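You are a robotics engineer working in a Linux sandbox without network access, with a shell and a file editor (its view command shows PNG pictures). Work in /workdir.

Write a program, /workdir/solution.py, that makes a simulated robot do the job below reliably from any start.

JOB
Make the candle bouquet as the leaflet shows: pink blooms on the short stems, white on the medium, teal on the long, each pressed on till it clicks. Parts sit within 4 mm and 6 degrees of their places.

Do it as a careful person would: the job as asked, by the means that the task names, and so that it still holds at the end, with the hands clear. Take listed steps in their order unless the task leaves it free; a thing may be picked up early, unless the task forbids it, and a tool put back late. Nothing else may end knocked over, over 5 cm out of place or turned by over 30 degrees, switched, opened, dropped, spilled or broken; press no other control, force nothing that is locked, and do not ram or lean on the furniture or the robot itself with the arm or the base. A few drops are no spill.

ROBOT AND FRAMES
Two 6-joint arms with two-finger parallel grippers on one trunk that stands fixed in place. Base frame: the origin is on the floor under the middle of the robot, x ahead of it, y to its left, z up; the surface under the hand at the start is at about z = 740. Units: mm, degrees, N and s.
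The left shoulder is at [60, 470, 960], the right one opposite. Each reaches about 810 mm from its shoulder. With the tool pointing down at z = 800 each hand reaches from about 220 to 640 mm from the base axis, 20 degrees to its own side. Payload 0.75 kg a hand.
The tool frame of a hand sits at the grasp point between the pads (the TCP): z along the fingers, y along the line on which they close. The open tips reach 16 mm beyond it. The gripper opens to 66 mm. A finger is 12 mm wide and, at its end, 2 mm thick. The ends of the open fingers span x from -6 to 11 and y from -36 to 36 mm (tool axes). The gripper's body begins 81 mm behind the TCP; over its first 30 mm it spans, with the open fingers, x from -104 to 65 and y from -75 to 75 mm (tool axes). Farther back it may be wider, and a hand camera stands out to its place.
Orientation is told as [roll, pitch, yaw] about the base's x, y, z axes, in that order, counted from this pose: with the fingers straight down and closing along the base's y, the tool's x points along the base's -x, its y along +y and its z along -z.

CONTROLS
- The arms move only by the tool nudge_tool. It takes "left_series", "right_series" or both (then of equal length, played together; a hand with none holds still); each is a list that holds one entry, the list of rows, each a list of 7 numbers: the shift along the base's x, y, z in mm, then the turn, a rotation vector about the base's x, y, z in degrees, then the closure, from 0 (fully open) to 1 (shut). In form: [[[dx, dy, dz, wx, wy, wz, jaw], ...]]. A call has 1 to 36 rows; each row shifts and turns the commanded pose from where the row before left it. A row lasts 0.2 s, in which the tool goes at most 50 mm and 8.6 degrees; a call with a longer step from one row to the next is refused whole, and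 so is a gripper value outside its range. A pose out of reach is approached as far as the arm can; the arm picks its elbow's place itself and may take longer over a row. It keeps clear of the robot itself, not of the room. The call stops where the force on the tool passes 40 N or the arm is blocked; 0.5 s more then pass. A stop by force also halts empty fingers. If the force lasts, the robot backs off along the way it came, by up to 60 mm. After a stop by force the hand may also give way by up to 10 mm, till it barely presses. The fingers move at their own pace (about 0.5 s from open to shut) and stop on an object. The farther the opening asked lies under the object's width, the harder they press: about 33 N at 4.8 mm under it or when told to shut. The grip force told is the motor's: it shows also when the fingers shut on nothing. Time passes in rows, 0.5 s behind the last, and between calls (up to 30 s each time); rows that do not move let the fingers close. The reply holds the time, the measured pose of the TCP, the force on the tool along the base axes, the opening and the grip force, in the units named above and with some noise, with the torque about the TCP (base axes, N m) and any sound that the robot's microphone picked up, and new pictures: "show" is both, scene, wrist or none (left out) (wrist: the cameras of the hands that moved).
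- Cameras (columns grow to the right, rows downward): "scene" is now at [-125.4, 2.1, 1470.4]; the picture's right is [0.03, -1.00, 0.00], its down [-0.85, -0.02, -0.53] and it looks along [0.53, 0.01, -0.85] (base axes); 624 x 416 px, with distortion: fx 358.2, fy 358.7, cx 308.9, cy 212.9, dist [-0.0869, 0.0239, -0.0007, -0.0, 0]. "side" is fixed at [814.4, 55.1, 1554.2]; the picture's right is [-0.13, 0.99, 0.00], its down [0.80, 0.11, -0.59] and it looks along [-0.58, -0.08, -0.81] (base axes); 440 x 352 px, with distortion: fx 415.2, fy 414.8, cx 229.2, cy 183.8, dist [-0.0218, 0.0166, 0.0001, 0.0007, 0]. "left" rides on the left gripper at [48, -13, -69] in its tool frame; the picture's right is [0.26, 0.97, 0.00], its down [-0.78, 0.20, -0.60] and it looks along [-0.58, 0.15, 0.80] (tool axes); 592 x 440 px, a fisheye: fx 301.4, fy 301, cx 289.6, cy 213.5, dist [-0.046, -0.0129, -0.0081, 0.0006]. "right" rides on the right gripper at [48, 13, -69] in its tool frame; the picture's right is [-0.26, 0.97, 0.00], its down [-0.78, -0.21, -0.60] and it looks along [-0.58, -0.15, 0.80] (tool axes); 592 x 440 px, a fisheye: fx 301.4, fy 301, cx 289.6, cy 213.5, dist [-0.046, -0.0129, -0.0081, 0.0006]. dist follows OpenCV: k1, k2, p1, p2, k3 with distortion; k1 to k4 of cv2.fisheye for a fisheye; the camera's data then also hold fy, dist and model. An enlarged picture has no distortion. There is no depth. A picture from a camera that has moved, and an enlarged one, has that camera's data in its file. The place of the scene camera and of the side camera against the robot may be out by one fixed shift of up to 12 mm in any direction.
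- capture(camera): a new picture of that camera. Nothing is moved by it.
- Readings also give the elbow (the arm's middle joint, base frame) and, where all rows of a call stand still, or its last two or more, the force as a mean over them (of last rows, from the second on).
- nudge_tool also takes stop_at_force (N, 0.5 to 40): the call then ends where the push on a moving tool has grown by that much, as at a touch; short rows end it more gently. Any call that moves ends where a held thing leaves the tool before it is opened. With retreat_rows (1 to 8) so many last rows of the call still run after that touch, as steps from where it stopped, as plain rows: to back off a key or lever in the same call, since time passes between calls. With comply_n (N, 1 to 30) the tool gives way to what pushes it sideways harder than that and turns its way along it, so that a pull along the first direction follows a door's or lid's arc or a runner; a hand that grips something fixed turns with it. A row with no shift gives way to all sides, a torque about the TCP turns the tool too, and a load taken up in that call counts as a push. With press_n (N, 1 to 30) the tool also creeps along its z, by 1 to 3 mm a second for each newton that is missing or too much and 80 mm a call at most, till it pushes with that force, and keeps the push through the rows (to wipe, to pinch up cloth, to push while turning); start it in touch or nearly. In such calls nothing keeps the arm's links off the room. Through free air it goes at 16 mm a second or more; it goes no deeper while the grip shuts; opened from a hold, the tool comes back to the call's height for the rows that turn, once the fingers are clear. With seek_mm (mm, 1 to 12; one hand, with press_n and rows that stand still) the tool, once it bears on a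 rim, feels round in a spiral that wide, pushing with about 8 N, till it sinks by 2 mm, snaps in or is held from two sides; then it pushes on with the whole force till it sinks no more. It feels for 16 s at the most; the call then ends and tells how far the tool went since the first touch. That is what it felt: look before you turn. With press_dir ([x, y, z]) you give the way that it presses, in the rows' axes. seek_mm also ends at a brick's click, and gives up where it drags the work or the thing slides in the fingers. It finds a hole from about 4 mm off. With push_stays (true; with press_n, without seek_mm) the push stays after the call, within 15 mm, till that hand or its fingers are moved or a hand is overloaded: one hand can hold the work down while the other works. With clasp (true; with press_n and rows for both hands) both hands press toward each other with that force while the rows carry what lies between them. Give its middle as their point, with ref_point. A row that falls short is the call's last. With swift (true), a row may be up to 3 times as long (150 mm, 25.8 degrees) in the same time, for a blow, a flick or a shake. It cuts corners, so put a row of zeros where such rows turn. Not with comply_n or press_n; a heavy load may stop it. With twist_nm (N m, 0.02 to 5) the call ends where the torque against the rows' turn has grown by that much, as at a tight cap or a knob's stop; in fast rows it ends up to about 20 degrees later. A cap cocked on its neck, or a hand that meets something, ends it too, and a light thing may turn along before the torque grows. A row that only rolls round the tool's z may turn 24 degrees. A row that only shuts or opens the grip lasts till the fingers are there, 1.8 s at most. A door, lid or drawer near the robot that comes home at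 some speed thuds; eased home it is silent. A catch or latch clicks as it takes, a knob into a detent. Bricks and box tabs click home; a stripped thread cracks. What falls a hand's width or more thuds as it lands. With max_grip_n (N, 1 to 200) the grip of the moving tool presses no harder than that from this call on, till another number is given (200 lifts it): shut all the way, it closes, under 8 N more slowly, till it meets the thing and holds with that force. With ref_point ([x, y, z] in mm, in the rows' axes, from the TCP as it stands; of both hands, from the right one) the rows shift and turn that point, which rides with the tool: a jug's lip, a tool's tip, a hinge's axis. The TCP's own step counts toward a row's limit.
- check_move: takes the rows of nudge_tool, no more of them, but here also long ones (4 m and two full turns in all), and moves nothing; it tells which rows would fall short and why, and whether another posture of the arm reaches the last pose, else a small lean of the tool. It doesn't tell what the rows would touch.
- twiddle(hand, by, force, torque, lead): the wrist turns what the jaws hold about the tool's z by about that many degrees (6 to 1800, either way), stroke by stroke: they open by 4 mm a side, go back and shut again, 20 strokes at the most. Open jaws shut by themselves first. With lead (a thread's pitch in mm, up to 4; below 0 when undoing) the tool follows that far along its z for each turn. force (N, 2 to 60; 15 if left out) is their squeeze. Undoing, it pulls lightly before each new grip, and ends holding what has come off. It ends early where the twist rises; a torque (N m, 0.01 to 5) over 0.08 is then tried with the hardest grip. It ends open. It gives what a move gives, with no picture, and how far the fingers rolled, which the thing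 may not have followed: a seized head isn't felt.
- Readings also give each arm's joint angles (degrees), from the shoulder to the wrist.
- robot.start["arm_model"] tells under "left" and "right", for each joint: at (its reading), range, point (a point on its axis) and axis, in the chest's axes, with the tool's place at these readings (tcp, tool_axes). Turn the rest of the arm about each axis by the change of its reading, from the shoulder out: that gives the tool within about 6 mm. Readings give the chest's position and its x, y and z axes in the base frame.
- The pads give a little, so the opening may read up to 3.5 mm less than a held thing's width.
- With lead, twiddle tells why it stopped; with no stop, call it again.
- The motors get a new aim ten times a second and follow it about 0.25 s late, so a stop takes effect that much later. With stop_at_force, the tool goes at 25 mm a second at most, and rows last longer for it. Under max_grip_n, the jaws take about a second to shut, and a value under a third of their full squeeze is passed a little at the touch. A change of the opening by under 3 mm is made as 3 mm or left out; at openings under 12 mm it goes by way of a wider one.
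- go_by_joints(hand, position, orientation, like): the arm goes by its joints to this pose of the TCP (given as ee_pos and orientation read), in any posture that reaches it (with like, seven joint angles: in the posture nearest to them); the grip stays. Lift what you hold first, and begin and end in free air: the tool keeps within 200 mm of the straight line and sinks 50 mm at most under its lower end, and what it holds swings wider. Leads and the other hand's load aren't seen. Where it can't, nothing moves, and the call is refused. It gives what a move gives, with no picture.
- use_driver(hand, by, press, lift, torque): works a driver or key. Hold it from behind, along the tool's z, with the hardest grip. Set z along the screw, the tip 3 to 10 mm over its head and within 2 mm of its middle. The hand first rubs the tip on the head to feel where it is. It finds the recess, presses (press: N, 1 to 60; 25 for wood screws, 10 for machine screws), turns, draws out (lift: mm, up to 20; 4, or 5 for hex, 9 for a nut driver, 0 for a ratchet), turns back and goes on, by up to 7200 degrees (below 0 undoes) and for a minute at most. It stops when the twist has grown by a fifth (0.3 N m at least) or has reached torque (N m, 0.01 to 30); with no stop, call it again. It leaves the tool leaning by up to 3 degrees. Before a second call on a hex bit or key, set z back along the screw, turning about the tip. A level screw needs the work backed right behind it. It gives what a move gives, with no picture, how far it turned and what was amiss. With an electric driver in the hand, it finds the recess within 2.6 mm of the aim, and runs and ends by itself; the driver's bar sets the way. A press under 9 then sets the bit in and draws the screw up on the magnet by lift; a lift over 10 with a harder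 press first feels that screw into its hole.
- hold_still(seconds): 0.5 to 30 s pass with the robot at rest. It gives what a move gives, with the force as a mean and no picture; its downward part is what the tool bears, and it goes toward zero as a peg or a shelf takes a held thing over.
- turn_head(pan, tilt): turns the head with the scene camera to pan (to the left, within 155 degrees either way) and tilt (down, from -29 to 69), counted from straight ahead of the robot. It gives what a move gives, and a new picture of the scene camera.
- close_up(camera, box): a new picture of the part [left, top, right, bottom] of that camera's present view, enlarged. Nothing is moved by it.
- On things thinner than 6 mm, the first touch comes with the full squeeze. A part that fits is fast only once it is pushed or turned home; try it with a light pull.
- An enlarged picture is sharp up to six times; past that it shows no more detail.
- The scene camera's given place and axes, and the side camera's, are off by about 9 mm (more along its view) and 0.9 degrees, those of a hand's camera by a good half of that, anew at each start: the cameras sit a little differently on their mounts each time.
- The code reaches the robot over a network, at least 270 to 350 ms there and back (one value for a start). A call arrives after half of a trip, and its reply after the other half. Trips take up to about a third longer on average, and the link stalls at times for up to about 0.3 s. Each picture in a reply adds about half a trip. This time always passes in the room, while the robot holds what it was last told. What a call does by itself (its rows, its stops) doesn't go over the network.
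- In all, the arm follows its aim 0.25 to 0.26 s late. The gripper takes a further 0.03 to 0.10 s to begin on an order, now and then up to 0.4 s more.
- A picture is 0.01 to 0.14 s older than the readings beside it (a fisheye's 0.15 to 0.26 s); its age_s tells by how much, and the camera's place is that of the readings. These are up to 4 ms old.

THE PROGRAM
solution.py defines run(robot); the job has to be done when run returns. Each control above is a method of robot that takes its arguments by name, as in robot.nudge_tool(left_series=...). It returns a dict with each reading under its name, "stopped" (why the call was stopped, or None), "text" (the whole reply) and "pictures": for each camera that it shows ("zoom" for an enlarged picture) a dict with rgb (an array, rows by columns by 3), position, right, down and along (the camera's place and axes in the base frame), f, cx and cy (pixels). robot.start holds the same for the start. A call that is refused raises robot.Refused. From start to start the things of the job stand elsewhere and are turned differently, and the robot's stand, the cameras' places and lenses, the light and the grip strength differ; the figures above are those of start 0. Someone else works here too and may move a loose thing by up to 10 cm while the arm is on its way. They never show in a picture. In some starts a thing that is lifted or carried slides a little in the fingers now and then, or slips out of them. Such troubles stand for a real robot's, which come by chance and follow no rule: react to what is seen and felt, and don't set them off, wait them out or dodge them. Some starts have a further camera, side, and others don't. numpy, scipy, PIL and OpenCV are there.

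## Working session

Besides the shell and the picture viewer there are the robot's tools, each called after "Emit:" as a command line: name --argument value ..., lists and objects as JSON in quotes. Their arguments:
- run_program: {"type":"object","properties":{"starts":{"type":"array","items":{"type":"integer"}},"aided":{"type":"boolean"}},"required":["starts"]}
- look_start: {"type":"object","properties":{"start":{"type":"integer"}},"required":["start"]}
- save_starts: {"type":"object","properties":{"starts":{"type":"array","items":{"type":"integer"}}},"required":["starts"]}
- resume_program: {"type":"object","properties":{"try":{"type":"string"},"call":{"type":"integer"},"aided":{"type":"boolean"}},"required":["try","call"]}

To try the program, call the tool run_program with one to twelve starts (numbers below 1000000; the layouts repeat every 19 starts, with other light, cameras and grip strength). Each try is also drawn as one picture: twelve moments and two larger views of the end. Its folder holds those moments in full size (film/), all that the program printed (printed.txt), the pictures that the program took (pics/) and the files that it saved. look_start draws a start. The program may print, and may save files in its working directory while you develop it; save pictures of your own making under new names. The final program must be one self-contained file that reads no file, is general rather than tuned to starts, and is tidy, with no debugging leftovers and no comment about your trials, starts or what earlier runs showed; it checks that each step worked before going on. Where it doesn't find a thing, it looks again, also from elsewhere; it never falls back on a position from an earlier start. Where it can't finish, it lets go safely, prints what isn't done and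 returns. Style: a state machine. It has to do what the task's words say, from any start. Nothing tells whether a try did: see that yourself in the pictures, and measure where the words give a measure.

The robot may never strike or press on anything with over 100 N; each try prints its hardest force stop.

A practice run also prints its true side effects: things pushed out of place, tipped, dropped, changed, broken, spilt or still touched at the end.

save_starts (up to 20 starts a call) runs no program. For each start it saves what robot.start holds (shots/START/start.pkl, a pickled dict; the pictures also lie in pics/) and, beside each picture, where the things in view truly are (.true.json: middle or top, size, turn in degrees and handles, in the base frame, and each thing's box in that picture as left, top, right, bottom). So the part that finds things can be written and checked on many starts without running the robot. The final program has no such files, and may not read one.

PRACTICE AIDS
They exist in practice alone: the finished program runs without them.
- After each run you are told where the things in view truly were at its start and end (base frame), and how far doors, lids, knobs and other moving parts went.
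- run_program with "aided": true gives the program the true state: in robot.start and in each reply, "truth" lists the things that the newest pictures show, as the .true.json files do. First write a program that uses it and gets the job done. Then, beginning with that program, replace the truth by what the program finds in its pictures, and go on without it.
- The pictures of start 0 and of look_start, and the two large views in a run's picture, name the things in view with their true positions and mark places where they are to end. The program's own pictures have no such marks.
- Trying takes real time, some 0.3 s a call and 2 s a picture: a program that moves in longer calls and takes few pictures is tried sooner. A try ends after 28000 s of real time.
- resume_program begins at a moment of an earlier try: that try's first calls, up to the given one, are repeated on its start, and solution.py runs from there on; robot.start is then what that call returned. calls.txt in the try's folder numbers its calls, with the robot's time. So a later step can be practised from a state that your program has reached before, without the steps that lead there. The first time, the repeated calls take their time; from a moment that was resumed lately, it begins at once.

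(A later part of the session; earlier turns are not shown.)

```bash
cd /workdir && cp -r src dev/src_v10 && cat src/a_head.py src/b_arm.py src/c_vision.py
```

```text
"""Builds the candle bouquet: stems into the planter, blooms onto the stems, in the leaflet's order."""
import copy
import enum
import itertools

import cv2
import numpy as np
from scipy.ndimage import map_coordinates
from scipy.spatial.transform import Rotation

# ---------------------------------------------------------------- small geometry (mm, degrees)

UP = np.array([0.0, 0.0, 1.0])
TOOL_DOWN = np.diag([-1.0, 1.0, -1.0])


def rot(vector):
    return cv2.Rodrigues(np.radians(np.asarray(vector, float)))[0]


def rotvec(matrix):
    return np.degrees(Rotation.from_matrix(matrix).as_rotvec())


def unit(v):
    return v / np.maximum(np.linalg.norm(v, axis=-1, keepdims=True), 1e-9)


def wrap(angle, period=360.0):
    return (angle + period / 2) % period - period / 2


def heading(azimuth):
    angle = np.radians(azimuth)
    return np.stack([np.cos(angle), np.sin(angle), 0 * angle], axis=-1)


def azimuth_of(v):
    return np.degrees(np.arctan2(v[1], v[0]))


def angle_between(a, b):
    return np.degrees(np.arccos(np.clip(unit(a) @ unit(b), -1, 1)))


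def turn_onto(a, b):
    """The smallest rotation that takes direction a to direction b."""
    return rot(unit(np.cross(a, b)) * angle_between(a, b))


def attitude(azimuth, tilt):
    """Tool axes with level jaws and the fingers leaning by tilt from straight down toward azimuth."""
    azimuth, tilt = np.broadcast_arrays(azimuth, np.radians(tilt))
    fingers = np.sin(tilt)[..., None] * heading(azimuth) - np.cos(tilt)[..., None] * UP
    jaws = heading(azimuth + 90.0)
    return np.stack([np.cross(jaws, fingers), jaws, fingers], axis=-1)


class Pose:
    """A rigid placement: a @ b chains placements, a(points) maps points."""

    def __init__(self, p=(0, 0, 0), R=np.eye(3)):
        self.p, self.R = np.array(p, float), np.array(R, float)

    def __matmul__(self, other):
        return Pose(self(other.p), self.R @ other.R)

    def __call__(self, points):
        return np.asarray(points, float) @ self.R.T + self.p

    def inv(self):
        return Pose(-self.p @ self.R, self.R.T)

    def shifted(self, d):
        return Pose(self.p + d, self.R)

    def nudged(self, x):
        """Shifted by x[:3] and turned about its own origin by x[3:], along the outer axes."""
        return Pose(self.p + x[:3], rot(x[3:6]) @ self.R)

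    def turned(self, R):
        return Pose(self.p, R @ self.R)

    def minus(self, other):
        return np.r_[self.p - other.p, rotvec(self.R @ other.R.T)]


class Trouble(Exception):
    """A step didn't work; it may be tried again."""


# ---------------------------------------------------------------- arms

HANDS = ("left", "right")
SIDE = {"left": 1.0, "right": -1.0}
OTHER = {"left": "right", "right": "left"}
SHOULDER = {"left": np.array([60.0, 470.0, 960.0]), "right": np.array([60.0, -470.0, 960.0])}
UPPER_ARM, FOREARM, HAND_LENGTH, ELBOW_OFFSET = 305.85, 300.0, 199.7, 11.23
LONGEST_REACH = 589.0
FLANGE = np.array([[0.0, 0.0, 1.0], [0.0, 1.0, 0.0], [-1.0, 0.0, 0.0]])
JOINT_LOW = np.array([-165.0, -95.0, 15.0, -160.0, 10.0, -165.0])
JOINT_HIGH = np.array([165.0, 68.5, 165.0, 160.0, 117.0, 165.0])
FRICTION_BAND = np.array([0.14, 0.85, 0.38, 0.15, 0.2, 0.15])
STIFFNESS = np.array([1.15, 4.2, 6.4, 0.6, 1.8, 0.6])  # N m per degree
FULL_OPENING = 66.0
STEM_SQUEEZE, BLOOM_SQUEEZE = 20.0, 23.5  # N; wax doesn't bear the full squeeze


def elbow_of(hand, q):
    waist, lean = np.radians(-SIDE[hand] * q[..., 0]), np.radians(q[..., 1] + ELBOW_OFFSET)
    return SHOULDER[hand] + UPPER_ARM * np.stack([np.cos(waist) * np.sin(lean), np.sin(waist) * np.sin(lean), np.cos(lean)], axis=-1)


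def wrist_of(pose):
    return pose.p - HAND_LENGTH * pose.R[..., 2]


def spare_reach(hand, pose):
    return LONGEST_REACH - np.linalg.norm(wrist_of(pose) - SHOULDER[hand], axis=-1)


def forward(hand, q):
    """The tool's pose at joint angles q."""
    s = SIDE[hand]
    forearm = rot([0, 0, -s * q[0]]) @ rot([0, q[1] + q[2] - 90, 0])
    R = forearm @ rot([-s * q[3], 0, 0]) @ rot([0, q[4], 0]) @ rot([-s * q[5], 0, 0]) @ FLANGE
    return Pose(elbow_of(hand, q) + FOREARM * forearm[:, 0] + HAND_LENGTH * R[:, 2], R)


def inverse(hand, pose):
    """Joint angles for one pose or many, with the elbow up and the wrist bent forward; NaN beyond the arm's length."""
    s, w = SIDE[hand], wrist_of(pose) - SHOULDER[hand]
    d = np.linalg.norm(w, axis=-1)
    d = np.where((d > 30) & (d < UPPER_ARM + FOREARM), d, np.nan)
    waist = np.arctan2(w[..., 1], w[..., 0])
    lean = np.arctan2(np.hypot(w[..., 0], w[..., 1]), w[..., 2]) - np.arccos((UPPER_ARM**2 + d * d - FOREARM**2) / (2 * UPPER_ARM * d))
    bend = np.arccos((d * d - UPPER_ARM**2 - FOREARM**2) / (2 * UPPER_ARM * FOREARM))
    across = np.stack([-np.sin(waist), np.cos(waist), 0 * waist], axis=-1)
    along = np.stack([np.cos(waist) * np.sin(lean + bend), np.sin(waist) * np.sin(lean + bend), np.cos(lean + bend)], axis=-1)
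    M = np.stack([along, across, np.cross(along, across)], axis=-2) @ pose.R @ FLANGE.T
    q = np.stack([-s * waist, lean, bend, -s * np.arctan2(M[..., 1, 0], -M[..., 2, 0]),
                  np.arccos(np.clip(M[..., 0, 0], -1, 1)), -s * np.arctan2(M[..., 0, 1], M[..., 0, 2])], axis=-1)
    return np.degrees(q) + [0, -ELBOW_OFFSET, ELBOW_OFFSET, 0, 0, 0]


def reaches(hand, pose):
    q = inverse(hand, pose)
    return np.all((q > JOINT_LOW) & (q < JOINT_HIGH), axis=-1) & (spare_reach(hand, pose) > 0)


class Arm:
    """One arm. Its joints are springs that stick, so commands lead them by a friction band and by the load."""

    def __init__(self, robot, name):
        self.robot, self.name = robot, name
        self.slack, self.opening, self.sounds = np.zeros(6), FULL_OPENING, ""
        self.read(robot.start)

    def band(self, q):
        """The shoulder sticks the more, the farther the arm reaches out."""
        return FRICTION_BAND * [1, np.linalg.norm((forward(self.name, q).p - SHOULDER[self.name])[:2]) / 560, 1, 1, 1, 1]

    def read(self, reply):
        key = self.name + "_"
        turn = Rotation.from_euler("xyz", reply[key + "orientation"], degrees=True).as_matrix()
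        self.pose = Pose(reply[key + "ee_pos"], turn @ TOOL_DOWN)
        told = np.array(reply[key + "joint angles"])[[0, 1, 3, 4, 5, 6]]
        exact = inverse(self.name, self.pose)
        self.q = exact if np.abs(exact - told).max() < 1.0 else told
        self.width = reply[key + "grip_width"]
        self.force = np.array(reply.get(key + "mean force", reply[key + "force"]))
        self.sounds += str(reply.get("heard", ""))
        return reply

    def play(self, rows, **options):
        """A move that is cut short leaves the command at the measured pose."""
        rows = [[float(v) for v in row] + [1 - self.opening / FULL_OPENING] for row in rows]
        try:
            reply = self.read(self.robot.nudge_tool(**{self.name + "_series": [rows]}, **options))
        except self.robot.Refused as refusal:
            raise Trouble(f"the {self.name} arm's move was refused: {refusal}")
        if reply["stopped"] or any("out of reach" in key for key in reply):
            self.slack = np.zeros(6)
            raise Trouble(f"the {self.name} arm's move ended early: {reply['stopped'] or 'out of reach'}")

    def grip(self, opening, squeeze=STEM_SQUEEZE):
        if opening != self.opening or abs(self.width - opening) > 3:
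            self.opening = opening
            self.play([np.zeros(6)] * 2, max_grip_n=squeeze)

    def follow(self, path):
        """Goes through these joint angles, one to a row, and learns from where it ends."""
        if np.isnan(path).any():
            raise Trouble(f"the {self.name} arm doesn't reach")
        q, slack, band = self.q, self.slack, self.band(path[-1])
        command, rows = forward(self.name, q + slack), []
        for previous, waypoint in zip([q, *path], path):
            slack = np.where(np.abs(waypoint - previous) > 0.04 / len(path), band * np.sign(waypoint - previous), slack)
            following = forward(self.name, waypoint + slack)
            rows.append(following.minus(command))
            command = following
        self.play(rows + [np.zeros(6)])
        lead = path[-1] + slack - self.q
        slack = np.where((self.q - q) * np.sign(slack) > 0.15, slack, np.clip(lead, -band, band))
        self.slack = slack + 0.4 * np.clip(lead - slack, -0.4, 0.4) * (np.abs(path[-1] - q).max() < 12)

    def swing(self, q):
        """Turns all joints evenly to these angles."""
        poses = [forward(self.name, waypoint) for waypoint in np.linspace(self.q, q, 11)]
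        count = 10 * max(rows_for(b.minus(a), 25.0, 5.0) for a, b in zip(poses, poses[1:]))
        path = np.linspace(self.q, q, int(count) + 3)[1:]
        for part in np.array_split(path, len(path) // 35 + 1):
            self.follow(part)

    def line(self, goal, stride=16.0):
        """Goes straight to a pose, by stride mm a row."""
        way = goal.minus(self.pose)
        count = int(np.clip(np.ceil(rows_for(way, stride, 3.0)), 2, 35))
        self.follow(np.array([inverse(self.name, self.pose.nudged(way * step / count)) for step in range(1, count + 1)]))

    def settle(self, goal, within, stride=16.0):
        for _ in range(3):
            self.line(goal, stride)
            miss = goal.minus(self.pose)
            if np.linalg.norm(miss[:3] * [1, 1, 0.5]) < within and np.linalg.norm(miss[3:]) < max(within, 1.0):
                break

    def tug(self, height):
        """Whether the hand follows a short pull upward; if it doesn't, the pull is eased off."""
        goal = self.pose.shifted(height * UP)
        self.line(goal, 6.0)
        follows = goal.p[2] - self.pose.p[2] < 0.6 * height
        if not follows:
            self.play([self.pose.minus(goal) / 3] * 3)
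        return follows

    def lean(self, command):
        """Moves the command from where it leads the joints now to these joint angles."""
        self.play([forward(self.name, command).minus(forward(self.name, self.q + self.slack)) / 3] * 3 + [np.zeros(6)] * 2)
        self.slack = command - self.q

    def push(self, aim, force):
        """Bears straight down with about this force, at the place and in the attitude of aim."""
        q = inverse(self.name, Pose([*aim.p[:2], self.pose.p[2]], aim.R))
        pose = forward(self.name, q)
        levers = np.array([forward(self.name, q + 0.01 * e).p[2] - pose.p[2] for e in np.eye(6)]) * np.degrees(0.1)
        sinking = inverse(self.name, pose.shifted(-2 * UP)) - q
        self.lean(q - force * levers / STIFFNESS + 0.8 * self.band(q) * np.clip(sinking / 0.05, -1, 1))

    def relax(self):
        self.lean(self.q)

    def heard_click(self):
        return "snap" in self.sounds or "click" in self.sounds


def rows_for(way, stride, turn):
    return max(np.linalg.norm(way[:3]) / stride, np.linalg.norm(way[3:]) / turn)

# ---------------------------------------------------------------- pictures and outline fitting


class Optics:
    """What is learnt of a camera: how it sits on its mount, and the gains that take away its colour cast."""

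    def __init__(self):
        self.mount, self.gains = Pose(), np.ones(3, np.float32)

    def balance(self, view, white_points):
        pixels = view.project(white_points)
        colours = view.sample(view.rgb, pixels)[view.shows(pixels)]
        colours = colours[(colours / self.gains).max(axis=1) < 250]
        if len(colours) >= 4:
            self.gains = np.clip(self.gains * np.median(colours[:, 1:2] / np.maximum(colours, 1), axis=0), 0.85, 1.15).astype(np.float32)


class View:
    """A picture with its camera. Points are in the frame of that camera's readings."""

    def __init__(self, picture, optics):
        self.picture = picture
        self.cam = Pose(picture["position"], np.array([picture["right"], picture["down"], picture["along"]]).T) @ optics.mount
        self.rgb = cv2.GaussianBlur(np.asarray(picture["rgb"], np.float32) * optics.gains, (0, 0), 0.7)
        self.size = np.array(self.rgb.shape[1::-1])
        self.focal = np.array([picture["f"], picture.get("fy", picture["f"])])
        self.centre = np.array([picture["cx"], picture["cy"]])
        self.fisheye = picture.get("model") == "fisheye"
        self.dist = np.array(picture.get("dist", np.zeros(5)), float)
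        self.hsv, self.tints = cv2.split(cv2.cvtColor(self.rgb, cv2.COLOR_RGB2HSV)), {}

    def within(self, pose):
        """The same picture, with points counted in the frame of that pose."""
        view = copy.copy(self)
        view.cam = pose.inv() @ self.cam
        return view

    def bend(self, v):
        """The lens's stretch at angle v (fisheye) or at radius v."""
        k = self.dist[:4] if self.fisheye else [self.dist[0], self.dist[1], self.dist[4]]
        return 1 + sum(c * v ** (2 * i + 2) for i, c in enumerate(k))

    def project(self, points):
        X = (np.asarray(points, float) - self.cam.p) @ self.cam.R
        r = np.hypot(X[..., 0], X[..., 1]) + 1e-9
        v = np.minimum(np.arctan2(r, X[..., 2]), 1.3) if self.fisheye else np.minimum(r / np.maximum(X[..., 2], 1e-3), 5.0)
        return X[..., :2] * (v * self.bend(v) / r)[..., None] * self.focal + self.centre

    def shows(self, pixels, margin=2):
        inside = np.all((pixels >= margin) & (pixels < self.size - 1 - margin), axis=-1)
        return inside & (np.linalg.norm(pixels - self.centre, axis=-1) < 0.96 * self.focal[0]) if self.fisheye else inside

    def sample(self, image, pixels):
        where = [pixels[..., 1], pixels[..., 0]]
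        if image.ndim == 2:
            return map_coordinates(image, where, order=1, mode="nearest")
        return np.stack([map_coordinates(image[..., c], where, order=1, mode="nearest") for c in range(3)], axis=-1)

    def tint(self, name):
        """How well each pixel matches a colour, from 0 to 1."""
        if name not in self.tints:
            hue, saturation, value = self.hsv
            if name == "any":
                match = np.ones_like(hue)
            elif name == "dark":
                match = ramp(value, 110, 70) * ramp(value * saturation, 35, 22)
            elif name == "white":
                match = ramp(saturation, 0.36, 0.26) * ramp(value, 45, 75)
            else:
                middle, spread, least = HUES[name]
                match = ramp(np.abs(wrap(hue - middle)), spread + 5, spread - 5) * ramp(saturation, 0.75 * least, 1.25 * least)
                match *= ramp(value * saturation, 3, 8)
            self.tints[name] = match.astype(np.float32)
        return self.tints[name]

    def tint_at(self, name, points):
        pixels = self.project(points)
        return self.sample(self.tint(name), pixels) * self.shows(pixels, 0)


HUES = {"green": (104, 46, 0.12), "teal": (183, 22, 0.35), "pink": (340, 22, 0.25), "yellow": (47, 13, 0.50), "gold": (45, 25, 0.48)}


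def ramp(x, zero, one):
    return np.clip((x - zero) / (one - zero), 0, 1)


class Outline:
    """Edge points of a thing in its own frame, each with a direction pointing out of the coloured side."""

    def __init__(self, points, outward, inside, outside=None, step=0):
        self.points, self.outward = np.asarray(points, float), np.broadcast_to(outward, np.shape(points))
        self.inside, self.outside, self.step = inside, outside, step


def straight_edge(a, b, count, outward, eye, *colours, **options):
    points = np.linspace(a, b, count)
    across = unit(np.cross(np.subtract(b, a), points - eye))
    return Outline(points, across * np.sign(across @ np.asarray(outward, float))[:, None], *colours, **options)


def ring(radius, z, count):
    angles = np.arange(count) * 2 * np.pi / count
    radial = np.c_[np.cos(angles), np.sin(angles), np.zeros(count)]
    return radius * radial + z * UP, radial


def silhouette(profile, eye, colour, spacing=1.5, low=-np.inf, high=np.inf):
    """The outline, seen from eye, of a solid turned about z; profile lists (z, radius) upward."""
    profile = np.asarray(profile, float)
    points, tangents = [], []
    for (z0, r0), (z1, r1) in zip(profile, profile[1:]):
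        count = max(1, int(np.hypot(z1 - z0, r1 - r0) / spacing))
        z = z0 + (np.arange(count) + 0.5) / count * (z1 - z0)
        slope = (r1 - r0) / max(z1 - z0, 1e-6)
        r = r0 + slope * (z - z0)
        cosine = (r + slope * (eye[2] - z)) / np.hypot(eye[0], eye[1])
        for side in (-1, 1):
            angle = np.arctan2(eye[1], eye[0]) + side * np.arccos(np.clip(cosine, -1, 1))
            radial = np.c_[np.cos(angle), np.sin(angle), 0 * z]
            points.append((radial * r[:, None] + z[:, None] * UP)[np.abs(cosine) < 1])
            tangents.append((radial * slope + UP)[np.abs(cosine) < 1])
    for z, r in profile:
        rim, radial = ring(r, z, max(16, int(2 * np.pi * r / min(spacing, 1.0))))
        points.append(rim)
        tangents.append(np.cross(UP, radial))
    points, tangents = np.vstack(points), np.vstack(tangents)
    sight = unit(points - eye)
    across = unit(np.cross(tangents, sight))
    depth = np.linspace(-1, 1, 161) ** 3 * 3 * profile[:, 1].max()

    def blocked(through):
        probe = through[:, None] + sight[:, None] * depth[None, :, None]
        solid = np.interp(probe[..., 2], profile[:, 0], profile[:, 1], left=-1, right=-1)
        return (np.hypot(probe[..., 0], probe[..., 1]) < solid).any(axis=1)

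    ahead, behind = blocked(points + 0.06 * across), blocked(points - 0.25 * across)
    behind_near, ahead_far = blocked(points - 0.06 * across), blocked(points + 0.25 * across)
    sign = (behind & ~ahead).astype(float) - (ahead_far & ~behind_near)
    keep = (sign != 0) & (points[:, 2] >= low) & (points[:, 2] <= high)
    return Outline(points[keep], (across * sign[:, None])[keep], colour)


def image_normals(view, pose, outline):
    points = pose(outline.points)
    pixels = view.project(points)
    outward = outline.outward @ pose.R.T
    along = view.project(points + 0.1 * unit(np.cross(outward, points - view.cam.p))) - pixels
    normals = unit(along[:, ::-1] * [1, -1])
    scale = np.sum((view.project(points + 0.1 * outward) - pixels) * normals, axis=1) / 0.1
    return pixels, normals * np.sign(scale)[:, None], np.maximum(np.abs(scale), 1e-3)


def edge_match(view, outline, inner, outer):
    """How much the colours at these pixels look like the two sides of the outline."""
    match = view.sample(view.tint(outline.inside), inner)
    if outline.outside:
        return match * view.sample(view.tint(outline.outside), outer)
    return match * (1 - view.sample(view.tint(outline.inside), outer))


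def find_edges(view, pose, outline, reach):
    """Searches across the outline for its edge, up to reach mm. Gives pixels, normals, px per mm and found flags."""
    pixels, normals, scale = image_normals(view, pose, outline)
    half = float(np.clip(reach * np.median(scale), 2.0, 60.0))
    offsets = np.arange(-half - 1, half + 1.01, 0.5)
    line = pixels[:, None] + offsets[None, :, None] * normals[:, None]
    rgb = view.sample(view.rgb, line)
    change = rgb[:, 2:] - rgb[:, :-2]
    slope = np.linalg.norm(change, axis=-1)
    if outline.step:
        slope = slope * (outline.step * change.sum(axis=-1) > 0)
    gap = (np.maximum(2.2, 0.45 * scale)[:, None] * normals)[:, None]
    match = edge_match(view, outline, line[:, 1:-1] - gap, line[:, 1:-1] + gap)
    peak = (slope[:, 1:-1] >= slope[:, :-2]) & (slope[:, 1:-1] > slope[:, 2:])
    strength = slope[:, 1:-1] / (np.linalg.norm(rgb[:, 2:-2], axis=-1) + 40)
    score = peak * match[:, 1:-1] * np.minimum(strength, 0.2) ** 0.7 * (strength > 0.012) * (1 - 0.4 * (offsets[2:-2] / half) ** 2)
    best, rows = score.argmax(axis=1) + 1, np.arange(len(pixels))
    a, b, c = slope[rows, best - 1], slope[rows, best], slope[rows, best + 1]
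    offset = offsets[best + 1] + 0.25 * np.clip((c - a) / np.maximum(2 * b - a - c, 1e-6), -1, 1)
    edges = pixels + offset[:, None] * normals
    shown = view.shows(pixels, 3)
    return edges, normals, scale, shown & view.shows(edges, 3) & (score.max(axis=1) > 0) & (match[rows, best] > 0.3), shown


class Fit:
    """A thing's pose fitted to its outlines in some pictures, from a guess with a given spread or covariance."""

    def __init__(self, views, outlines_from, guess, spread, reaches):
        self.pose = guess
        self.covariance = np.diag(np.square(spread)) if np.ndim(spread) == 1 else spread
        self.count, self.share = 0, 0.0
        prior = np.linalg.inv(self.covariance)
        for reach in reaches:
            residuals, jacobians, noises, shown_count = [], [], [], 0
            for view in views:
                for outline in outlines_from(self.pose.inv()(view.cam.p)):
                    if not len(outline.points):
                        continue
                    edges, normals, scale, found, shown = find_edges(view, self.pose, outline, reach)
                    shown_count += shown.sum()
                    points, edges, normals, scale = outline.points[found], edges[found], normals[found], scale[found]

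                    def misfit(x):
                        return np.sum((view.project(self.pose.nudged(x)(points)) - edges) * normals, axis=1) / scale

                    residuals.append(misfit(np.zeros(6)))
                    jacobians.append(np.array([(misfit(0.05 * e) - residuals[-1]) / 0.05 for e in np.eye(6)]).T)
                    noises.append(np.hypot(0.35 / scale, 0.06))
            if sum(len(r) for r in residuals) < 6:
                self.count, self.share = 0, 0.0
                return
            r, J, noise = np.concatenate(residuals), np.vstack(jacobians), np.concatenate(noises)
            drift, x = self.pose.minus(guess), np.zeros(6)
            for width in reach * np.array([0.6, 0.4, 0.3, 0.2, 0.15, 0.12, 0.1, 0.1]):
                sigma = np.maximum(noise, width)
                weight = 0.25 / sigma**2 / (1 + ((r + J @ x) / (1.5 * sigma)) ** 2) ** 2
                information = J.T @ (J * weight[:, None]) + prior
                x = -np.linalg.solve(information, J.T @ (weight * r) + prior @ drift)
            self.pose, self.covariance = self.pose.nudged(x), np.linalg.inv(information)
            self.count = int(np.sum(np.abs(r + J @ x) < 3 * noise))
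            self.share = self.count / max(shown_count, 1)


def shift_matches(views, outlines_from, guess, shifts, gap):
    """How well the outlines match the pictures' colours, from 0 to 1, for each shift of the guess; gap is the tolerance in mm."""
    total, count = np.zeros(len(shifts)), 0
    for view in views:
        for outline in outlines_from(guess.inv()(view.cam.p)):
            if outline.step or not len(outline.points):
                continue
            pixels, normals, scale = image_normals(view, guess, outline)
            count += view.shows(pixels).sum()
            pixels, aside = view.project(guess(outline.points)[None] + shifts[:, None]), normals * np.maximum(gap * scale, 2.0)[:, None]
            total += np.sum(edge_match(view, outline, pixels - aside, pixels + aside) * view.shows(pixels), axis=1)
    return total / max(count, 1)


def best_shift(views, outlines_from, guesses, shifts, gap=2.0):
    """The best matching pose among the shifted guesses, and its match. Of two nearly as good, the smaller shift wins."""
    matches = np.array([shift_matches(views, outlines_from, guess, shifts, gap) for guess in guesses])
    sizes = np.sum(shifts**2, axis=1)
    guess, shift = np.unravel_index(np.argmax(matches - 0.06 * sizes / max(sizes.max(), 1.0)), matches.shape)
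    return guesses[guess].shifted(shifts[shift]), matches[guess, shift]


def shift_grid(reach, step, heights=(0,)):
    """Level shifts within a circle, at some heights."""
    grid = np.arange(-(reach // step), reach // step + 1) * step
    shifts = np.stack(np.meshgrid(grid, grid, heights), axis=-1).reshape(-1, 3).astype(float)
    return shifts[np.hypot(shifts[:, 0], shifts[:, 1]) <= reach]


def shifts_across(view, point, reach, step, depths=(0,)):
    """A grid of shifts across the line of sight to a point, at some depths along it."""
    return shift_grid(reach, step, depths) @ turn_onto(view.cam.R[:, 2], point - view.cam.p).dot(view.cam.R).T


def enlarge(robot, camera, view, points, optics, margin=8.0):
    """A close-up of the part of a camera's view that holds these points."""
    pixels = np.clip(view.project(points), 0, view.size - 1)
    shape = np.ones(2) if view.fisheye else view.size / view.size[0]
    half = shape * np.clip(np.max((np.ptp(pixels, axis=0) / 2 + margin) / shape), view.size[0] / 12, np.min(view.size / shape) / 2)
    middle = np.clip((pixels.min(axis=0) + pixels.max(axis=0)) / 2, half, view.size - half)
    box = np.round(np.r_[middle - half, middle + half]).astype(int)
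    return View(robot.close_up(camera=camera, box=box.tolist())["pictures"]["zoom"], optics)


def stitch(views, optics):
    """One picture made of close-ups of the same camera."""
    focal = min(view.focal[0] for view in views)
    low = np.min([-view.centre * focal / view.focal for view in views], axis=0)
    size = (np.max([(view.size - view.centre) * focal / view.focal for view in views], axis=0) - low).astype(int)
    canvas = np.zeros((size[1], size[0], 3), np.uint8)
    for view in views:
        scale = focal / view.focal
        cv2.warpAffine(np.ascontiguousarray(view.picture["rgb"], np.uint8), np.c_[np.diag(scale), -view.centre * scale - low],
                       canvas.shape[1::-1], canvas, cv2.INTER_LINEAR, cv2.BORDER_TRANSPARENT)
    return View(dict(views[0].picture, rgb=canvas, f=focal, fy=focal, cx=-low[0], cy=-low[1]), optics)
```

```bash
cd /workdir && cat src/d_parts.py src/e_scene.py
```

```text
# ---------------------------------------------------------------- the parts' shapes

TABLE_Z = 740.0
PLANTER_HALF, PLANTER_HEIGHT, HOLE_PITCH, HOLE_DEPTH = 60.0, 60.0, 36.0, 40.0
STRIPE_TOP, STRIPE_BOTTOM, STRIPE_HALF = -23.5, -39.5, 60.4
HOLES = np.array([[0, 0, 0], [1, 1, 0], [-1, 1, 0], [-1, -1, 0], [1, -1, 0]]) * HOLE_PITCH
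DIAGONALS = ([1, 3], [2, 4])
PLAIN_TOP = np.array([(x, y, 0) for x in (-50, -18, 18, 50) for y in (-50, -18, 18, 50)])
STEM_LENGTH = {"short": 94.0, "medium": 124.0, "long": 154.0}
BLOOM_FOR = {"short": "pink", "medium": "white", "long": "teal"}
PEG_LENGTH = 9.0
RACK_ORDER, RACK_PITCH, RACK_FLOOR, SLOT_DEPTH = ("short", "short", "medium", "medium", "long"), 45.3, 5.0, 25.0
RACK_HEIGHT = RACK_FLOOR + SLOT_DEPTH + 10.0  # with some room over it
BLOOM_RADIUS, DISC_HEIGHT, WICK_HEIGHT = 23.0, 25.5, 34.0
DISC_PROFILE = [(24.4, 6.36), (25.8, 6.07), (26.7, 0.8)]
CALYX_PROFILE = [(0.0, 13.55), (10.0, 18.1), (10.5, 21.0), (18.0, 23.0)]
LEAFLET_HALF, LEAFLET_HEIGHT, LEAFLET_LEAN = 210.0, 282.0, 20.0
FINGER_EDGES = [((-5.05, 0.25, 16), (-21.9, 4.8, -32.8), (-1, -1, 0), 16),  # back, flank and tip: ends, way outward, points
                ((5.05, 2.35, 16), (13.05, 18.5, -22.8), (1, 1, 1), 16),
                ((5.05, 0, 16), (-5.05, 0, 16), (0, -1, 1), 8)]


def finger_outlines(eye):
    """Silhouette edges of the two open fingers in the tool frame; the nearer finger's back is left out."""
    outlines = []
    for side in (1, -1) if eye[1] > 0 else (-1, 1):
        for a, b, outward, count in FINGER_EDGES if outlines else FINGER_EDGES[1:]:
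            a, b = (np.array([a, b]) + [0, FULL_OPENING / 2, 0]) * [1, side, 1]
            outlines.append(straight_edge(a + 0.1 * (b - a), b - 0.1 * (b - a), count, np.multiply(outward, [1, side, 1]), eye, "dark"))
    return outlines


def stem_outlines(length, low=-np.inf, high=np.inf, spacing=1.5):
    """A stem's frame has its origin at the foot."""
    collar = [(length - 16, 3), (length - 11, 6.92), (length - 9, 6.92), (length - 8.99, 3)]
    profile = [(0, 1.2), (4, 3), *collar, (length - 2, 3), (length, 2)]
    return lambda eye: [silhouette(profile, eye, "green", spacing, low, high)]


def disc_outlines(eye):
    """The yellow middle of a bloom. A bloom's frame has its origin at the mouth of the socket."""
    return [silhouette(DISC_PROFILE, eye, "gold", spacing=0.6)]


def bloom_outlines(eye):
    return disc_outlines(eye) + [silhouette(CALYX_PROFILE, eye, "green", spacing=1.0, high=7.0)]


def planter_outlines(free_holes=()):
    """The planter's frame has its origin in the middle of the top."""

    def outlines_from(eye):
        outlines, half = [], PLANTER_HALF
        faces = [heading(90 * k) for k in range(4)]
        facing = [(eye - half * n) @ n / np.linalg.norm(eye - half * n) for n in faces]
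        for k, n in enumerate(faces):
            t = np.cross(UP, n)
            a, b = half * n - 0.94 * half * t, half * n + 0.94 * half * t
            if facing[k] < -0.02:
                outlines.append(straight_edge(a, b, 24, n - UP * 1e-3, eye, "white"))
            if facing[k] > 0.12:
                outlines.append(straight_edge(a, b, 16, -UP, eye, "white", "white", step=-1))
                for z, outward in ((STRIPE_TOP, UP), (STRIPE_BOTTOM, -UP)):
                    shift = z * UP + (STRIPE_HALF - half) * n
                    outlines.append(straight_edge(a + shift, b + shift, 20, outward, eye, "teal", "white"))
                for side in (-1, 1):
                    if facing[(k + side) % 4] < -0.02:
                        corner = half * (n + side * t)
                        for top, bottom, colour in ((0, STRIPE_TOP, "white"), (STRIPE_TOP, STRIPE_BOTTOM, "teal")):
                            outlines.append(straight_edge(corner + (top - 2) * UP, corner + (bottom + 2) * UP, 6, side * t, eye, colour))
        for hole in HOLES[list(free_holes)]:
            sight = unit(eye - hole)
            if sight[2] > 0.55:
                rim, radial = ring(3.3, -2.0, 14)
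                seen = (radial @ sight < 0.1) | (sight[2] > 0.76)
                outlines.append(Outline(hole + rim[seen], radial[seen], "any", "white", step=1))
        return outlines

    return outlines_from


def leaflet_outlines(eye):
    """The foot of the leaflet's face. Its frame lies in the middle of that edge, with x pointing away from the reader."""
    slant, end = rot([0, LEAFLET_LEAN, 0])[:, 2], np.array([0, LEAFLET_HALF, 0])
    return [straight_edge(-0.97 * end, 0.97 * end, 30, (-1, 0, 0), eye, "white")] + [
        straight_edge(side * end + 8 * slant, side * end + 70 * slant, 6, side * end, eye, "white") for side in (-1, 1)]


class Solid:
    """Room that a thing takes up: a box with these half sizes, grown sideways by radius."""

    def __init__(self, pose, half, radius=0.0):
        self.pose, self.half, self.radius = pose, np.array(half, np.float32), radius

    def distance(self, points):
        over = np.abs((points - self.pose.p.astype(np.float32)) @ self.pose.R.astype(np.float32)) - self.half
        x, y, z = over[..., 0], over[..., 1], over[..., 2]
        side = np.hypot(np.maximum(x, 0), np.maximum(y, 0)) + np.minimum(np.maximum(x, y), 0) - self.radius
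        return np.hypot(np.maximum(side, 0), np.maximum(z, 0)) + np.minimum(np.maximum(side, z), 0)

    def hides(self, points, eye, margin=1.0):
        """Whether it stands between each point and the eye."""
        steps, points = np.arange(8.0, 420.0, 6.0)[:, None], np.asarray(points)[..., None, :]
        between = steps[:, 0] < np.linalg.norm(eye - points, axis=-1)
        return np.any((self.distance(points + steps * unit(eye - points)) < margin) & between, axis=-1)


def column(foot, height, radius):
    return Solid(Pose(foot + UP * height / 2), (0, 0, height / 2), radius)


def bloom_solids(foot):
    return [column(foot, 22, BLOOM_RADIUS), column(foot, 29, 13)]


def beam(a, b, radius):
    return Solid(Pose((a + b) / 2, turn_onto(UP, b - a)), (0, 0, np.linalg.norm(b - a) / 2 + radius / 2), radius)


def arm_solids(hand, pose):
    """Room that an arm takes up with its tool at this pose."""
    wrist, elbow = wrist_of(pose), elbow_of(hand, inverse(hand, pose))
    return [Solid(pose @ Pose([0, 0, -12]), (12, 38, 28)), Solid(pose @ Pose([18, 0, -72]), (46, 75, 33)),
            Solid(pose @ Pose([-38, 0, -125]), (72, 30, 22)), beam(pose([0, 0, -120]), wrist, 40),
            beam(wrist, elbow, 42), beam(elbow, SHOULDER[hand], 50)]


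def hand_spheres(hand, opening):
    """Rows of x, y, z and radius in the tool frame that cover a hand."""
    finger = [(0, 1, 12, 5), (3, 3, 2, 5.5), (4, 7, -9, 7.5), (5, 11, -22, 10), (9, 15, -38, 14), (12, 20, -58, 17), (10, 25, -74, 17)]
    spheres = [(across, side * (opening / 2 + y), z, r) for x, y, z, r in finger for across in sorted({-x, x}) for side in (-1, 1)]
    spheres += [(x, y, -93, 16) for x in (-9, 9) for y in np.linspace(-62, 62, 6)]
    camera = -13 * SIDE[hand]
    spheres += [(48, camera, -69, 12), (53, camera, -82, 14), (32, camera, -88, 12)]
    spheres += [(-85, 8, -120, 28), (-85, -8, -120, 28), (-45, 0, -115, 20)]
    return np.array(spheres + [(-4, 0, z, 36) for z in (-125, -160, -195)])


def swept_spheres(hand, spheres, poses, q):
    """Centres and radii of these spheres of the hand, and of some along the forearm, at each of many poses."""
    wrist = wrist_of(poses)[..., None, :]
    forearm = wrist + np.array([0.15, 0.3, 0.5])[:, None] * (elbow_of(hand, q)[..., None, :] - wrist)
    centres = np.concatenate([poses.p[..., None, :] + spheres[..., :3] @ np.swapaxes(poses.R, -1, -2), forearm], axis=-2)
    return centres.astype(np.float32), np.r_[np.atleast_2d(spheres[..., 3])[0], 36, 36, 36].astype(np.float32)

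# ---------------------------------------------------------------- finding things on the table

WORK_AREA = np.array([[170.0, -520.0], [720.0, 420.0]])


def table_grid(step, z):
    axes = [np.arange(low, high, step) for low, high in WORK_AREA.T]
    return np.stack(np.meshgrid(*axes, [z], indexing="ij"), axis=-1)[:, :, 0]


def best_placement(view, outlines_from, places, yaws):
    """The upright pose among these places and yaws whose outlines match best, and that match."""
    middle = places.mean(axis=0)
    return best_shift([view], outlines_from, [Pose(middle, rot([0, 0, yaw])) for yaw in yaws], places - middle, gap=4.0)


def find_leaflet(view):
    places = table_grid(7.0, TABLE_Z).reshape(-1, 3)
    places = places[(places[:, 0] > 400) & (np.abs(places[:, 1]) < 320)]
    pose, match = best_placement(view, leaflet_outlines, places, np.arange(-33, 34, 1.5))
    return pose if match > 0.35 else None


def find_planter(view):
    """The planter's rough pose: a white top of its size with the teal stripe on the side that faces the camera."""
    places = table_grid(4.0, TABLE_Z + PLANTER_HEIGHT).reshape(-1, 3)
    top = view.tint_at("white", places[:, None] + ring(45, 0, 10)[0]).mean(axis=1)
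    near = unit((view.cam.p - places) * [1, 1, 0])
    stripe = view.tint_at("teal", places[:, None] + near[:, None] * np.arange(55, 95, 5)[:, None] - 31 * UP).max(axis=1)
    best, best_match = None, 0.3
    places = places[(top > 0.55) & (stripe > 0.4)]
    while len(places):
        group = np.linalg.norm(places - places[0], axis=1) < 130
        pose, match = best_placement(view, planter_outlines(), places[group], np.arange(0, 90, 3.0))
        if match > best_match:
            best, best_match = pose, match
        places = places[~group]
    return best


def fit_planter(view, guess, free_holes, reach, tilt):
    """The planter's exact pose in one camera's frame, if it lies within reach mm and about tilt degrees of the guess."""
    outlines_from = planter_outlines(free_holes)
    if reach:
        guesses = [guess.turned(rot([0, 0, turn])) for turn in (-4, 0, 4)]
        guess, _ = best_shift([view], outlines_from, guesses, shifts_across(view, guess.p, reach, 2.5, (-14, 0, 14)), gap=3.0)
    fit = Fit([view], outlines_from, guess, [12, 12, 12, tilt, tilt, 4], [6, 4, 3, 2, 1.5, 1, 1] if reach else [3, 2, 1.2, 1])
    note("planter", fit.pose.minus(guess), fit.count, fit.share)  # DBG
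    sketch("planter", [view], fit.pose, outlines_from)  # DBG
    return fit.pose if fit.share > 0.3 and fit.count >= 40 else None


def find_rack(view):
    """The pose of the full rack: its origin at the first stem's foot, x along the row."""
    step = 3.0
    feet = table_grid(step, TABLE_Z + RACK_FLOOR)
    across = unit(np.cross(UP, feet - view.cam.p))

    def green(height, aside=0.0):
        return view.tint_at("green", feet + height * UP + aside * across)

    likeness = {}
    for kind, length in STEM_LENGTH.items():
        shaft = np.mean([green(z) for z in np.linspace(RACK_HEIGHT, length - 3, 8)], axis=0)
        collar = green(length - 10, 4.5) * green(length - 10, -4.5)
        likeness[kind] = shaft * (1 + collar) * (1 - 0.3 * green(length + 12)) * (1 - 0.5 * green(length - 30, 9) * green(length - 30, -9))
    cells = np.array(np.unravel_index(np.argsort(likeness[RACK_ORDER[-1]], axis=None)[-400:], feet.shape[:2]))
    yaws = np.arange(0, 360, 1.0)
    pitch = np.array([heading(yaw)[:2] for yaw in yaws]).T * RACK_PITCH / step
    total = sum(map_coordinates(likeness[kind], cells[:, :, None] - k * pitch[:, None], order=1)
                for k, kind in enumerate(RACK_ORDER[::-1])) / len(RACK_ORDER)
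    cell, turn = np.unravel_index(total.argmax(), total.shape)
    origin = feet[tuple(cells[:, cell])] - heading(yaws[turn]) * RACK_PITCH * (len(RACK_ORDER) - 1)
    return Pose(origin, rot([0, 0, yaws[turn]])) if total.max() > 0.6 else None


def bloom_likeness(view, colour, feet):
    """How much an upright bloom of this colour seems to stand at each of these points, from 0 to 1."""
    disc = view.tint_at("yellow", feet[:, None] + ring(3.2, DISC_HEIGHT, 6)[0]).mean(axis=1)
    return disc * view.tint_at(colour, feet[:, None] + ring(11.0, DISC_HEIGHT - 1, 12)[0]).mean(axis=1)


def find_blooms(view):
    """Colour and foot of each upright bloom that seems to stand on the table, the clearest first."""
    feet = table_grid(2.0, TABLE_Z).reshape(-1, 3)
    feet = feet[view.tint_at("yellow", feet + DISC_HEIGHT * UP) > 0.3]
    colours = list(BLOOM_FOR.values())
    likeness = np.array([bloom_likeness(view, colour, feet) for colour in colours])
    found = []
    while likeness.size and likeness.max() > 0.35:
        colour, index = np.unravel_index(likeness.argmax(), likeness.shape)
        found.append((colours[colour], feet[index]))
        likeness[:, np.linalg.norm(feet - feet[index], axis=1) < 1.6 * BLOOM_RADIUS] = 0
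    return found
```

```bash
cd /workdir && cat src/g_eyes.py
```

```text
# ---------------------------------------------------------------- the head and the hands with their cameras

HEAD_TILT = 54.0
FINE_REACHES = [3.0, 2.5, 2.0, 1.2, 0.8, 0.6]


class Head:
    """The scene camera. Once corrected, its frame is the one in which the table is described."""

    def __init__(self, robot):
        self.robot, self.optics, self.view = robot, Optics(), None

    @property
    def eye(self):
        return self.view.cam.p

    def face(self, pan=0.0, tilt=HEAD_TILT):
        self.view = View(self.robot.turn_head(pan=pan, tilt=tilt)["pictures"]["scene"], self.optics)

    def correct(self, seen, true):
        """Moves the camera's assumed place so that a thing seen at one pose lies at the other."""
        cam = true @ seen.inv() @ self.view.cam
        self.optics.mount, self.view.cam = self.optics.mount @ self.view.cam.inv() @ cam, cam

    def zoom(self, points):
        return enlarge(self.robot, "scene", self.view, points, self.optics)

    def panorama(self):
        area = table_grid(20.0, TABLE_Z)
        return stitch([self.zoom(half.reshape(-1, 3)) for half in np.array_split(area, 2, axis=1)], self.optics)


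class Hand(Arm):
    """An arm with its camera. Its readings lean some degrees off the truth; tool is the pose with that lean trimmed away."""

    def __init__(self, robot, name):
        super().__init__(robot, name)
        self.optics, self.trim = Optics(), np.eye(3)
        self.lens = View(robot.start["pictures"][name], Optics()).within(self.pose)
        self.finger_views, self.calibrated = [self.lens], False
        self.part = self.held = None
        self.exits, self.empty_width = [], 0.0

    @property
    def tool(self):
        return Pose(self.pose.p, self.pose.R @ self.trim)

    @property
    def load(self):
        return self.tool @ self.held

    def reading_for(self, tool):
        return Pose(tool.p, tool.R @ self.trim.T)

    def eased(self, tool, azimuth, solids):
        """This pose, leaning a little more toward azimuth or turned aside if the arm's length needs it and the solids leave room."""
        spheres = self.spheres()

        def gaps(pose):
            return np.array([(solid.distance(pose(spheres[:, :3])) - spheres[:, 3]).min() for solid in solids])

        for more, aside in sorted(itertools.product(range(10), range(-12, 13, 3)), key=np.linalg.norm):
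            pose = tool.turned(rot([0, 0, aside]) @ rot(-more * heading(azimuth + 90)))
            if reaches(self.name, self.reading_for(pose)) and np.all(gaps(pose) >= np.minimum(gaps(tool) - 1.5, 12)):
                return pose
        return tool

    def go(self, tool, within=3.0, stride=16.0):
        self.settle(self.reading_for(tool), within, stride)

    def leave(self):
        """Goes out into free air through the poses that were noted for it, the last noted first."""
        while self.exits:
            self.line(self.exits.pop(), 10.0)

    def pinches(self, least=1.0):
        """Whether the shut fingers are kept apart by something."""
        return self.opening == 0 and self.width > self.empty_width + least

    def holds(self):
        """Whether the part is still there. A stem may sink so deep into the pads that only the camera tells."""
        return self.pinches() or (self.opening == 0 and self.part in STEM_LENGTH and shows_held_stem(self))

    def retrim(self, turn):
        self.trim = self.pose.R.T @ turn @ self.tool.R

    def level_by(self, upright):
        """Trims the lean so that a thing seen at this pose stands upright, and gives the thing's pose after that."""
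        seen = self.tool.inv() @ upright
        self.retrim(turn_onto(upright.R[:, 2], UP))
        return self.tool @ seen

    def bringing(self, tool, foot, axis=UP):
        """The pose, in about the attitude of tool, that brings the held part's foot to this point and its axis this way."""
        R = turn_onto(tool.R @ self.held.R[:, 2], axis) @ tool.R
        return Pose(foot - R @ self.held.p, R)

    def spheres(self):
        """Spheres in the tool frame that cover the hand and what it holds."""
        spheres = hand_spheres(self.name, self.width)
        if self.part in STEM_LENGTH:
            heights = np.linspace(3, STEM_LENGTH[self.part] - 8, 12)
            return np.vstack([spheres, np.c_[self.held(np.outer(heights, UP)), np.full(12, 6.0)]])
        return np.vstack([spheres, np.c_[self.held(ring(9, 14, 6)[0]), np.full(6, 15.0)]]) if self.part else spheres

    def look(self):
        return View(self.robot.capture(camera=self.name)["pictures"][self.name], self.optics).within(self.pose @ self.tool.inv())

    def zoom(self, points):
        return enlarge(self.robot, self.name, self.lens, self.tool.inv()(points), self.optics).within(self.pose @ self.tool.inv())

    def calibrate(self):
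        """Finds how the camera sits on its mount from the open fingers, seen here and at the places before."""
        self.finger_views.append(View(self.robot.capture(camera=self.name)["pictures"][self.name], Optics()).within(self.pose))
        first, (fit, sure) = self.finger_views[0], fit_fingers(self.finger_views)
        note("mount", self.name, fit.pose.minus(Pose()), fit.count, fit.share, sure)  # DBG
        if sure or (fit.count >= 80 and len(self.finger_views) > 3):
            self.optics.mount, self.lens, self.calibrated = first.cam.inv() @ fit.pose.inv() @ first.cam, first.within(fit.pose), True


def edge_support(views, pose, outline):
    """How much of a dark thing's edge is shown by some picture and belied by none."""
    found = max(find_edges(view, pose, outline, 1.0)[3].mean() for view in views)
    return found * min(np.mean(view.tint_at("dark", pose(outline.points - outline.outward)) > 0.3) for view in views)


def fit_fingers(views):
    """The fit of the open fingers with the best support for each edge, and whether it is sure: long edges alone leave the depth open."""
    support = {}
    for depth in range(-30, 31, 5):
        start, _ = best_shift(views, finger_outlines, [Pose()], shifts_across(views[0], np.zeros(3), 18, 1.0, [depth]), gap=1.0)
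        fit = Fit(views, finger_outlines, start, [6, 6, 6, 0.4, 0.4, 0.4], [4, 3, 2, 1.2, 0.8, 0.8])
        support[fit] = np.array([edge_support(views, fit.pose, outline) for outline in finger_outlines(fit.pose.inv()(views[0].cam.p))])
    fit = max(support, key=lambda fit: support[fit].sum() + fit.share)
    note("edges", support[fit], support, fit)  # DBG
    return fit, support[fit].min() > 0.45


def around(point, radius, low, high):
    """Points that span an upright cylinder."""
    return point + np.vstack([ring(radius, low, 12)[0], ring(radius, high, 12)[0]])


def fit_stem(views, kind, guess, spread, low, high=np.inf, reaches=FINE_REACHES):
    """A stem's fit by its part between two heights; spread is in mm at the middle of that part and in degrees."""
    outlines_from, middle = stem_outlines(STEM_LENGTH[kind], low, high), (low + min(high, STEM_LENGTH[kind])) / 2
    lever = np.eye(6)
    lever[:3, 3:] = np.cross(np.eye(3), -middle * np.radians(guess.R[:, 2])).T
    fit = Fit(views, outlines_from, guess, lever @ np.diag(np.square(spread)) @ lever.T, reaches)
    note("stem", fit.pose.minus(guess), fit.count, fit.share, np.sqrt(np.diag(fit.covariance)))  # DBG
    sketch("stem", views, fit.pose, outlines_from)  # DBG
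    return fit


def best_of(fits):
    """The first fit, unless another is clearly better."""
    return max(fits, key=lambda fit: fit.count * (1.12 if fit is fits[0] else 1.0))


def spot_racked_stem(hand, table, slot):
    """The rough pose of a stem in the rack. It is told from its neighbours by the whole row and the gap before the row's first."""
    view, shifts = hand.look(), shift_grid(46, 2.0, np.arange(-20, 21, 5))

    def match(index, kind, span):
        low = max(STEM_LENGTH[kind] - span, RACK_HEIGHT)
        return shift_matches([view], stem_outlines(STEM_LENGTH[kind], low, spacing=3.0), Pose(table.slot(index)), shifts, 2.8)

    kind, first = table.racked[slot], min(table.racked)
    row = sum(match(index, other, 70) * (1.0 if index == slot else 0.6) for index, other in table.racked.items() if abs(index - slot) <= 2)
    row -= 0.6 * match(first - 1, table.racked[first], 70) + np.sum((shifts / 120) ** 2, axis=1)
    foot = table.slot(slot) + shifts[np.argmax(row)]
    in_line = np.abs((table.slot(slot) + shifts - foot) @ unit(np.cross(UP, foot - view.cam.p))) < 8
    matches = (row + match(slot, kind, 22)) * in_line
    guess = Pose(table.slot(slot) + shifts[np.argmax(matches)])
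    note("rack shift", shifts[np.argmax(matches)], np.max(matches))  # DBG
    fit = fit_stem([view], kind, guess, [10, 10, 10, 3, 3, 1], max(RACK_HEIGHT, STEM_LENGTH[kind] - 80), reaches=[4, 3, 2, 1.5, 1])
    return fit.pose if fit.share > 0.45 else None


def see_stem(hand, kind, guess, low):
    """The exact pose of a stem's upper end, which lies near the guess."""
    length, fits = STEM_LENGTH[kind], []
    view = hand.zoom(guess(around(np.zeros(3), 12, low, length + 5)))
    top = stem_outlines(length, max(low, length - 35), spacing=2.0)
    for reach, depths in ((7, [0]), (18, [-8, 0, 8])):
        start, _ = best_shift([view], top, [guess], shifts_across(view, guess([0, 0, length - 12]), reach, 1.0, depths), gap=1.5)
        fits.append(fit_stem([view], kind, start, [4, 4, 4, 2, 2, 1], low))
        if fits[0].share > 0.8:
            break
    fit = best_of(fits)
    return fit.pose if fit.share > 0.45 else None


def spot_planted_stem(hand, kind, guess):
    """The pose of a planted stem whose top lies somewhere below the hand."""
    length = STEM_LENGTH[kind]
    view = hand.zoom(guess(around(np.zeros(3), 35, length - 55, length + 10)))
    top = stem_outlines(length, length - 35, spacing=2.0)
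    guess, _ = best_shift([view], top, [guess], shift_grid(28, 1.5, np.arange(-16, 17, 4)), gap=1.5)
    fit = fit_stem([view], kind, guess, [6, 6, 6, 3, 3, 1], length - 52)
    return fit.pose if fit.share > 0.5 else None


def stem_stands(view, kind, foot):
    length = STEM_LENGTH[kind]
    shifts = shifts_across(view, foot + length * UP, 10, 1.0)
    return best_shift([view], stem_outlines(length, length - 40), [Pose(foot)], shifts, gap=1.2)[1] > 0.7


def fit_bloom(view, outlines_from, guess, spread):
    lever = np.eye(6)
    lever[:3, 3:] = np.cross(np.eye(3), -DISC_HEIGHT * np.radians(guess.R[:, 2])).T
    fit = Fit([view], outlines_from, guess, lever @ np.diag(np.square(spread)) @ lever.T, [2.5, 1.5, 1.0, 0.6, 0.4, 0.4])
    note("bloom", fit.pose.minus(guess), fit.count, fit.share, np.sqrt(np.diag(fit.covariance)))  # DBG
    sketch("bloom", [view], fit.pose, outlines_from)  # DBG
    return fit


def see_bloom(hand, colour, foot, reach):
    """The exact pose of an upright bloom that stands within reach mm of this point."""
    view = hand.zoom(around(foot, reach + BLOOM_RADIUS, 10, WICK_HEIGHT))
    feet = foot + shifts_across(view, foot + DISC_HEIGHT * UP, reach, 1.0)
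    likeness = bloom_likeness(view, colour, feet)
    if likeness.max() < 0.3:
        return None
    guess = Pose(feet[likeness.argmax()])
    shifts = shifts_across(view, guess.p + DISC_HEIGHT * UP, 4, 0.5, np.linspace(-0.6, 0.6, 7) * reach)
    outlines_from = bloom_outlines if angle_between(view.cam.p - guess.p - DISC_HEIGHT * UP, UP) > 66 else disc_outlines
    guess, _ = best_shift([view], outlines_from, [guess], shifts, gap=0.8)
    fit = fit_bloom(view, outlines_from, guess, [8, 8, 8, 4, 4, 1])
    return fit.pose if fit.share > 0.45 else None


def in_fingers(hand, swings, slides, asides):
    """Poses of the held part swung about the line on which the fingers close, and its slides between and across the pads."""
    poses = [hand.tool @ Pose(R=rot([0, swing, 0])) @ hand.held for swing in swings]
    return poses, np.array(list(itertools.product(slides, asides, slides))) @ hand.tool.R.T


def see_held_bloom(hand):
    """Measures how the bloom lies between the fingers, where it may have slid or swung."""
    view, fits = hand.zoom(hand.load(around(np.zeros(3), 24, -6, WICK_HEIGHT))), []
    for slide, aside, swing in ((3, 3, 6), (12, 6, 30)):
        poses, shifts = in_fingers(hand, range(-swing, swing + 1, 6), range(-slide, slide + 1), np.arange(-aside, aside + 1, 1.5))
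        guess, _ = best_shift([view], bloom_outlines, poses, shifts, gap=0.8)
        fits.append(fit_bloom(view, bloom_outlines, guess, [3, 3, 3, 3, 3, 1]))
        if fits[0].share > 0.7:
            break
    fit = best_of(fits)
    if fit.share > 0.52:
        note("held change", (hand.tool.inv() @ fit.pose).minus(hand.held))  # DBG
        hand.held = hand.tool.inv() @ fit.pose
    return fit.share > 0.52


def shows_held_stem(hand):
    """Whether the stem's shaft shows just below the fingers."""
    shaft = stem_outlines(STEM_LENGTH[hand.part], STEM_GRIP[hand.part] - 24, STEM_GRIP[hand.part] - 4)
    poses, shifts = in_fingers(hand, range(-28, 29, 7), range(-8, 9, 4), range(-5, 6))
    _, match = best_shift([hand.look()], shaft, poses, shifts, gap=1.2)
    note("held stem", match)  # DBG
    return match > 0.7
```

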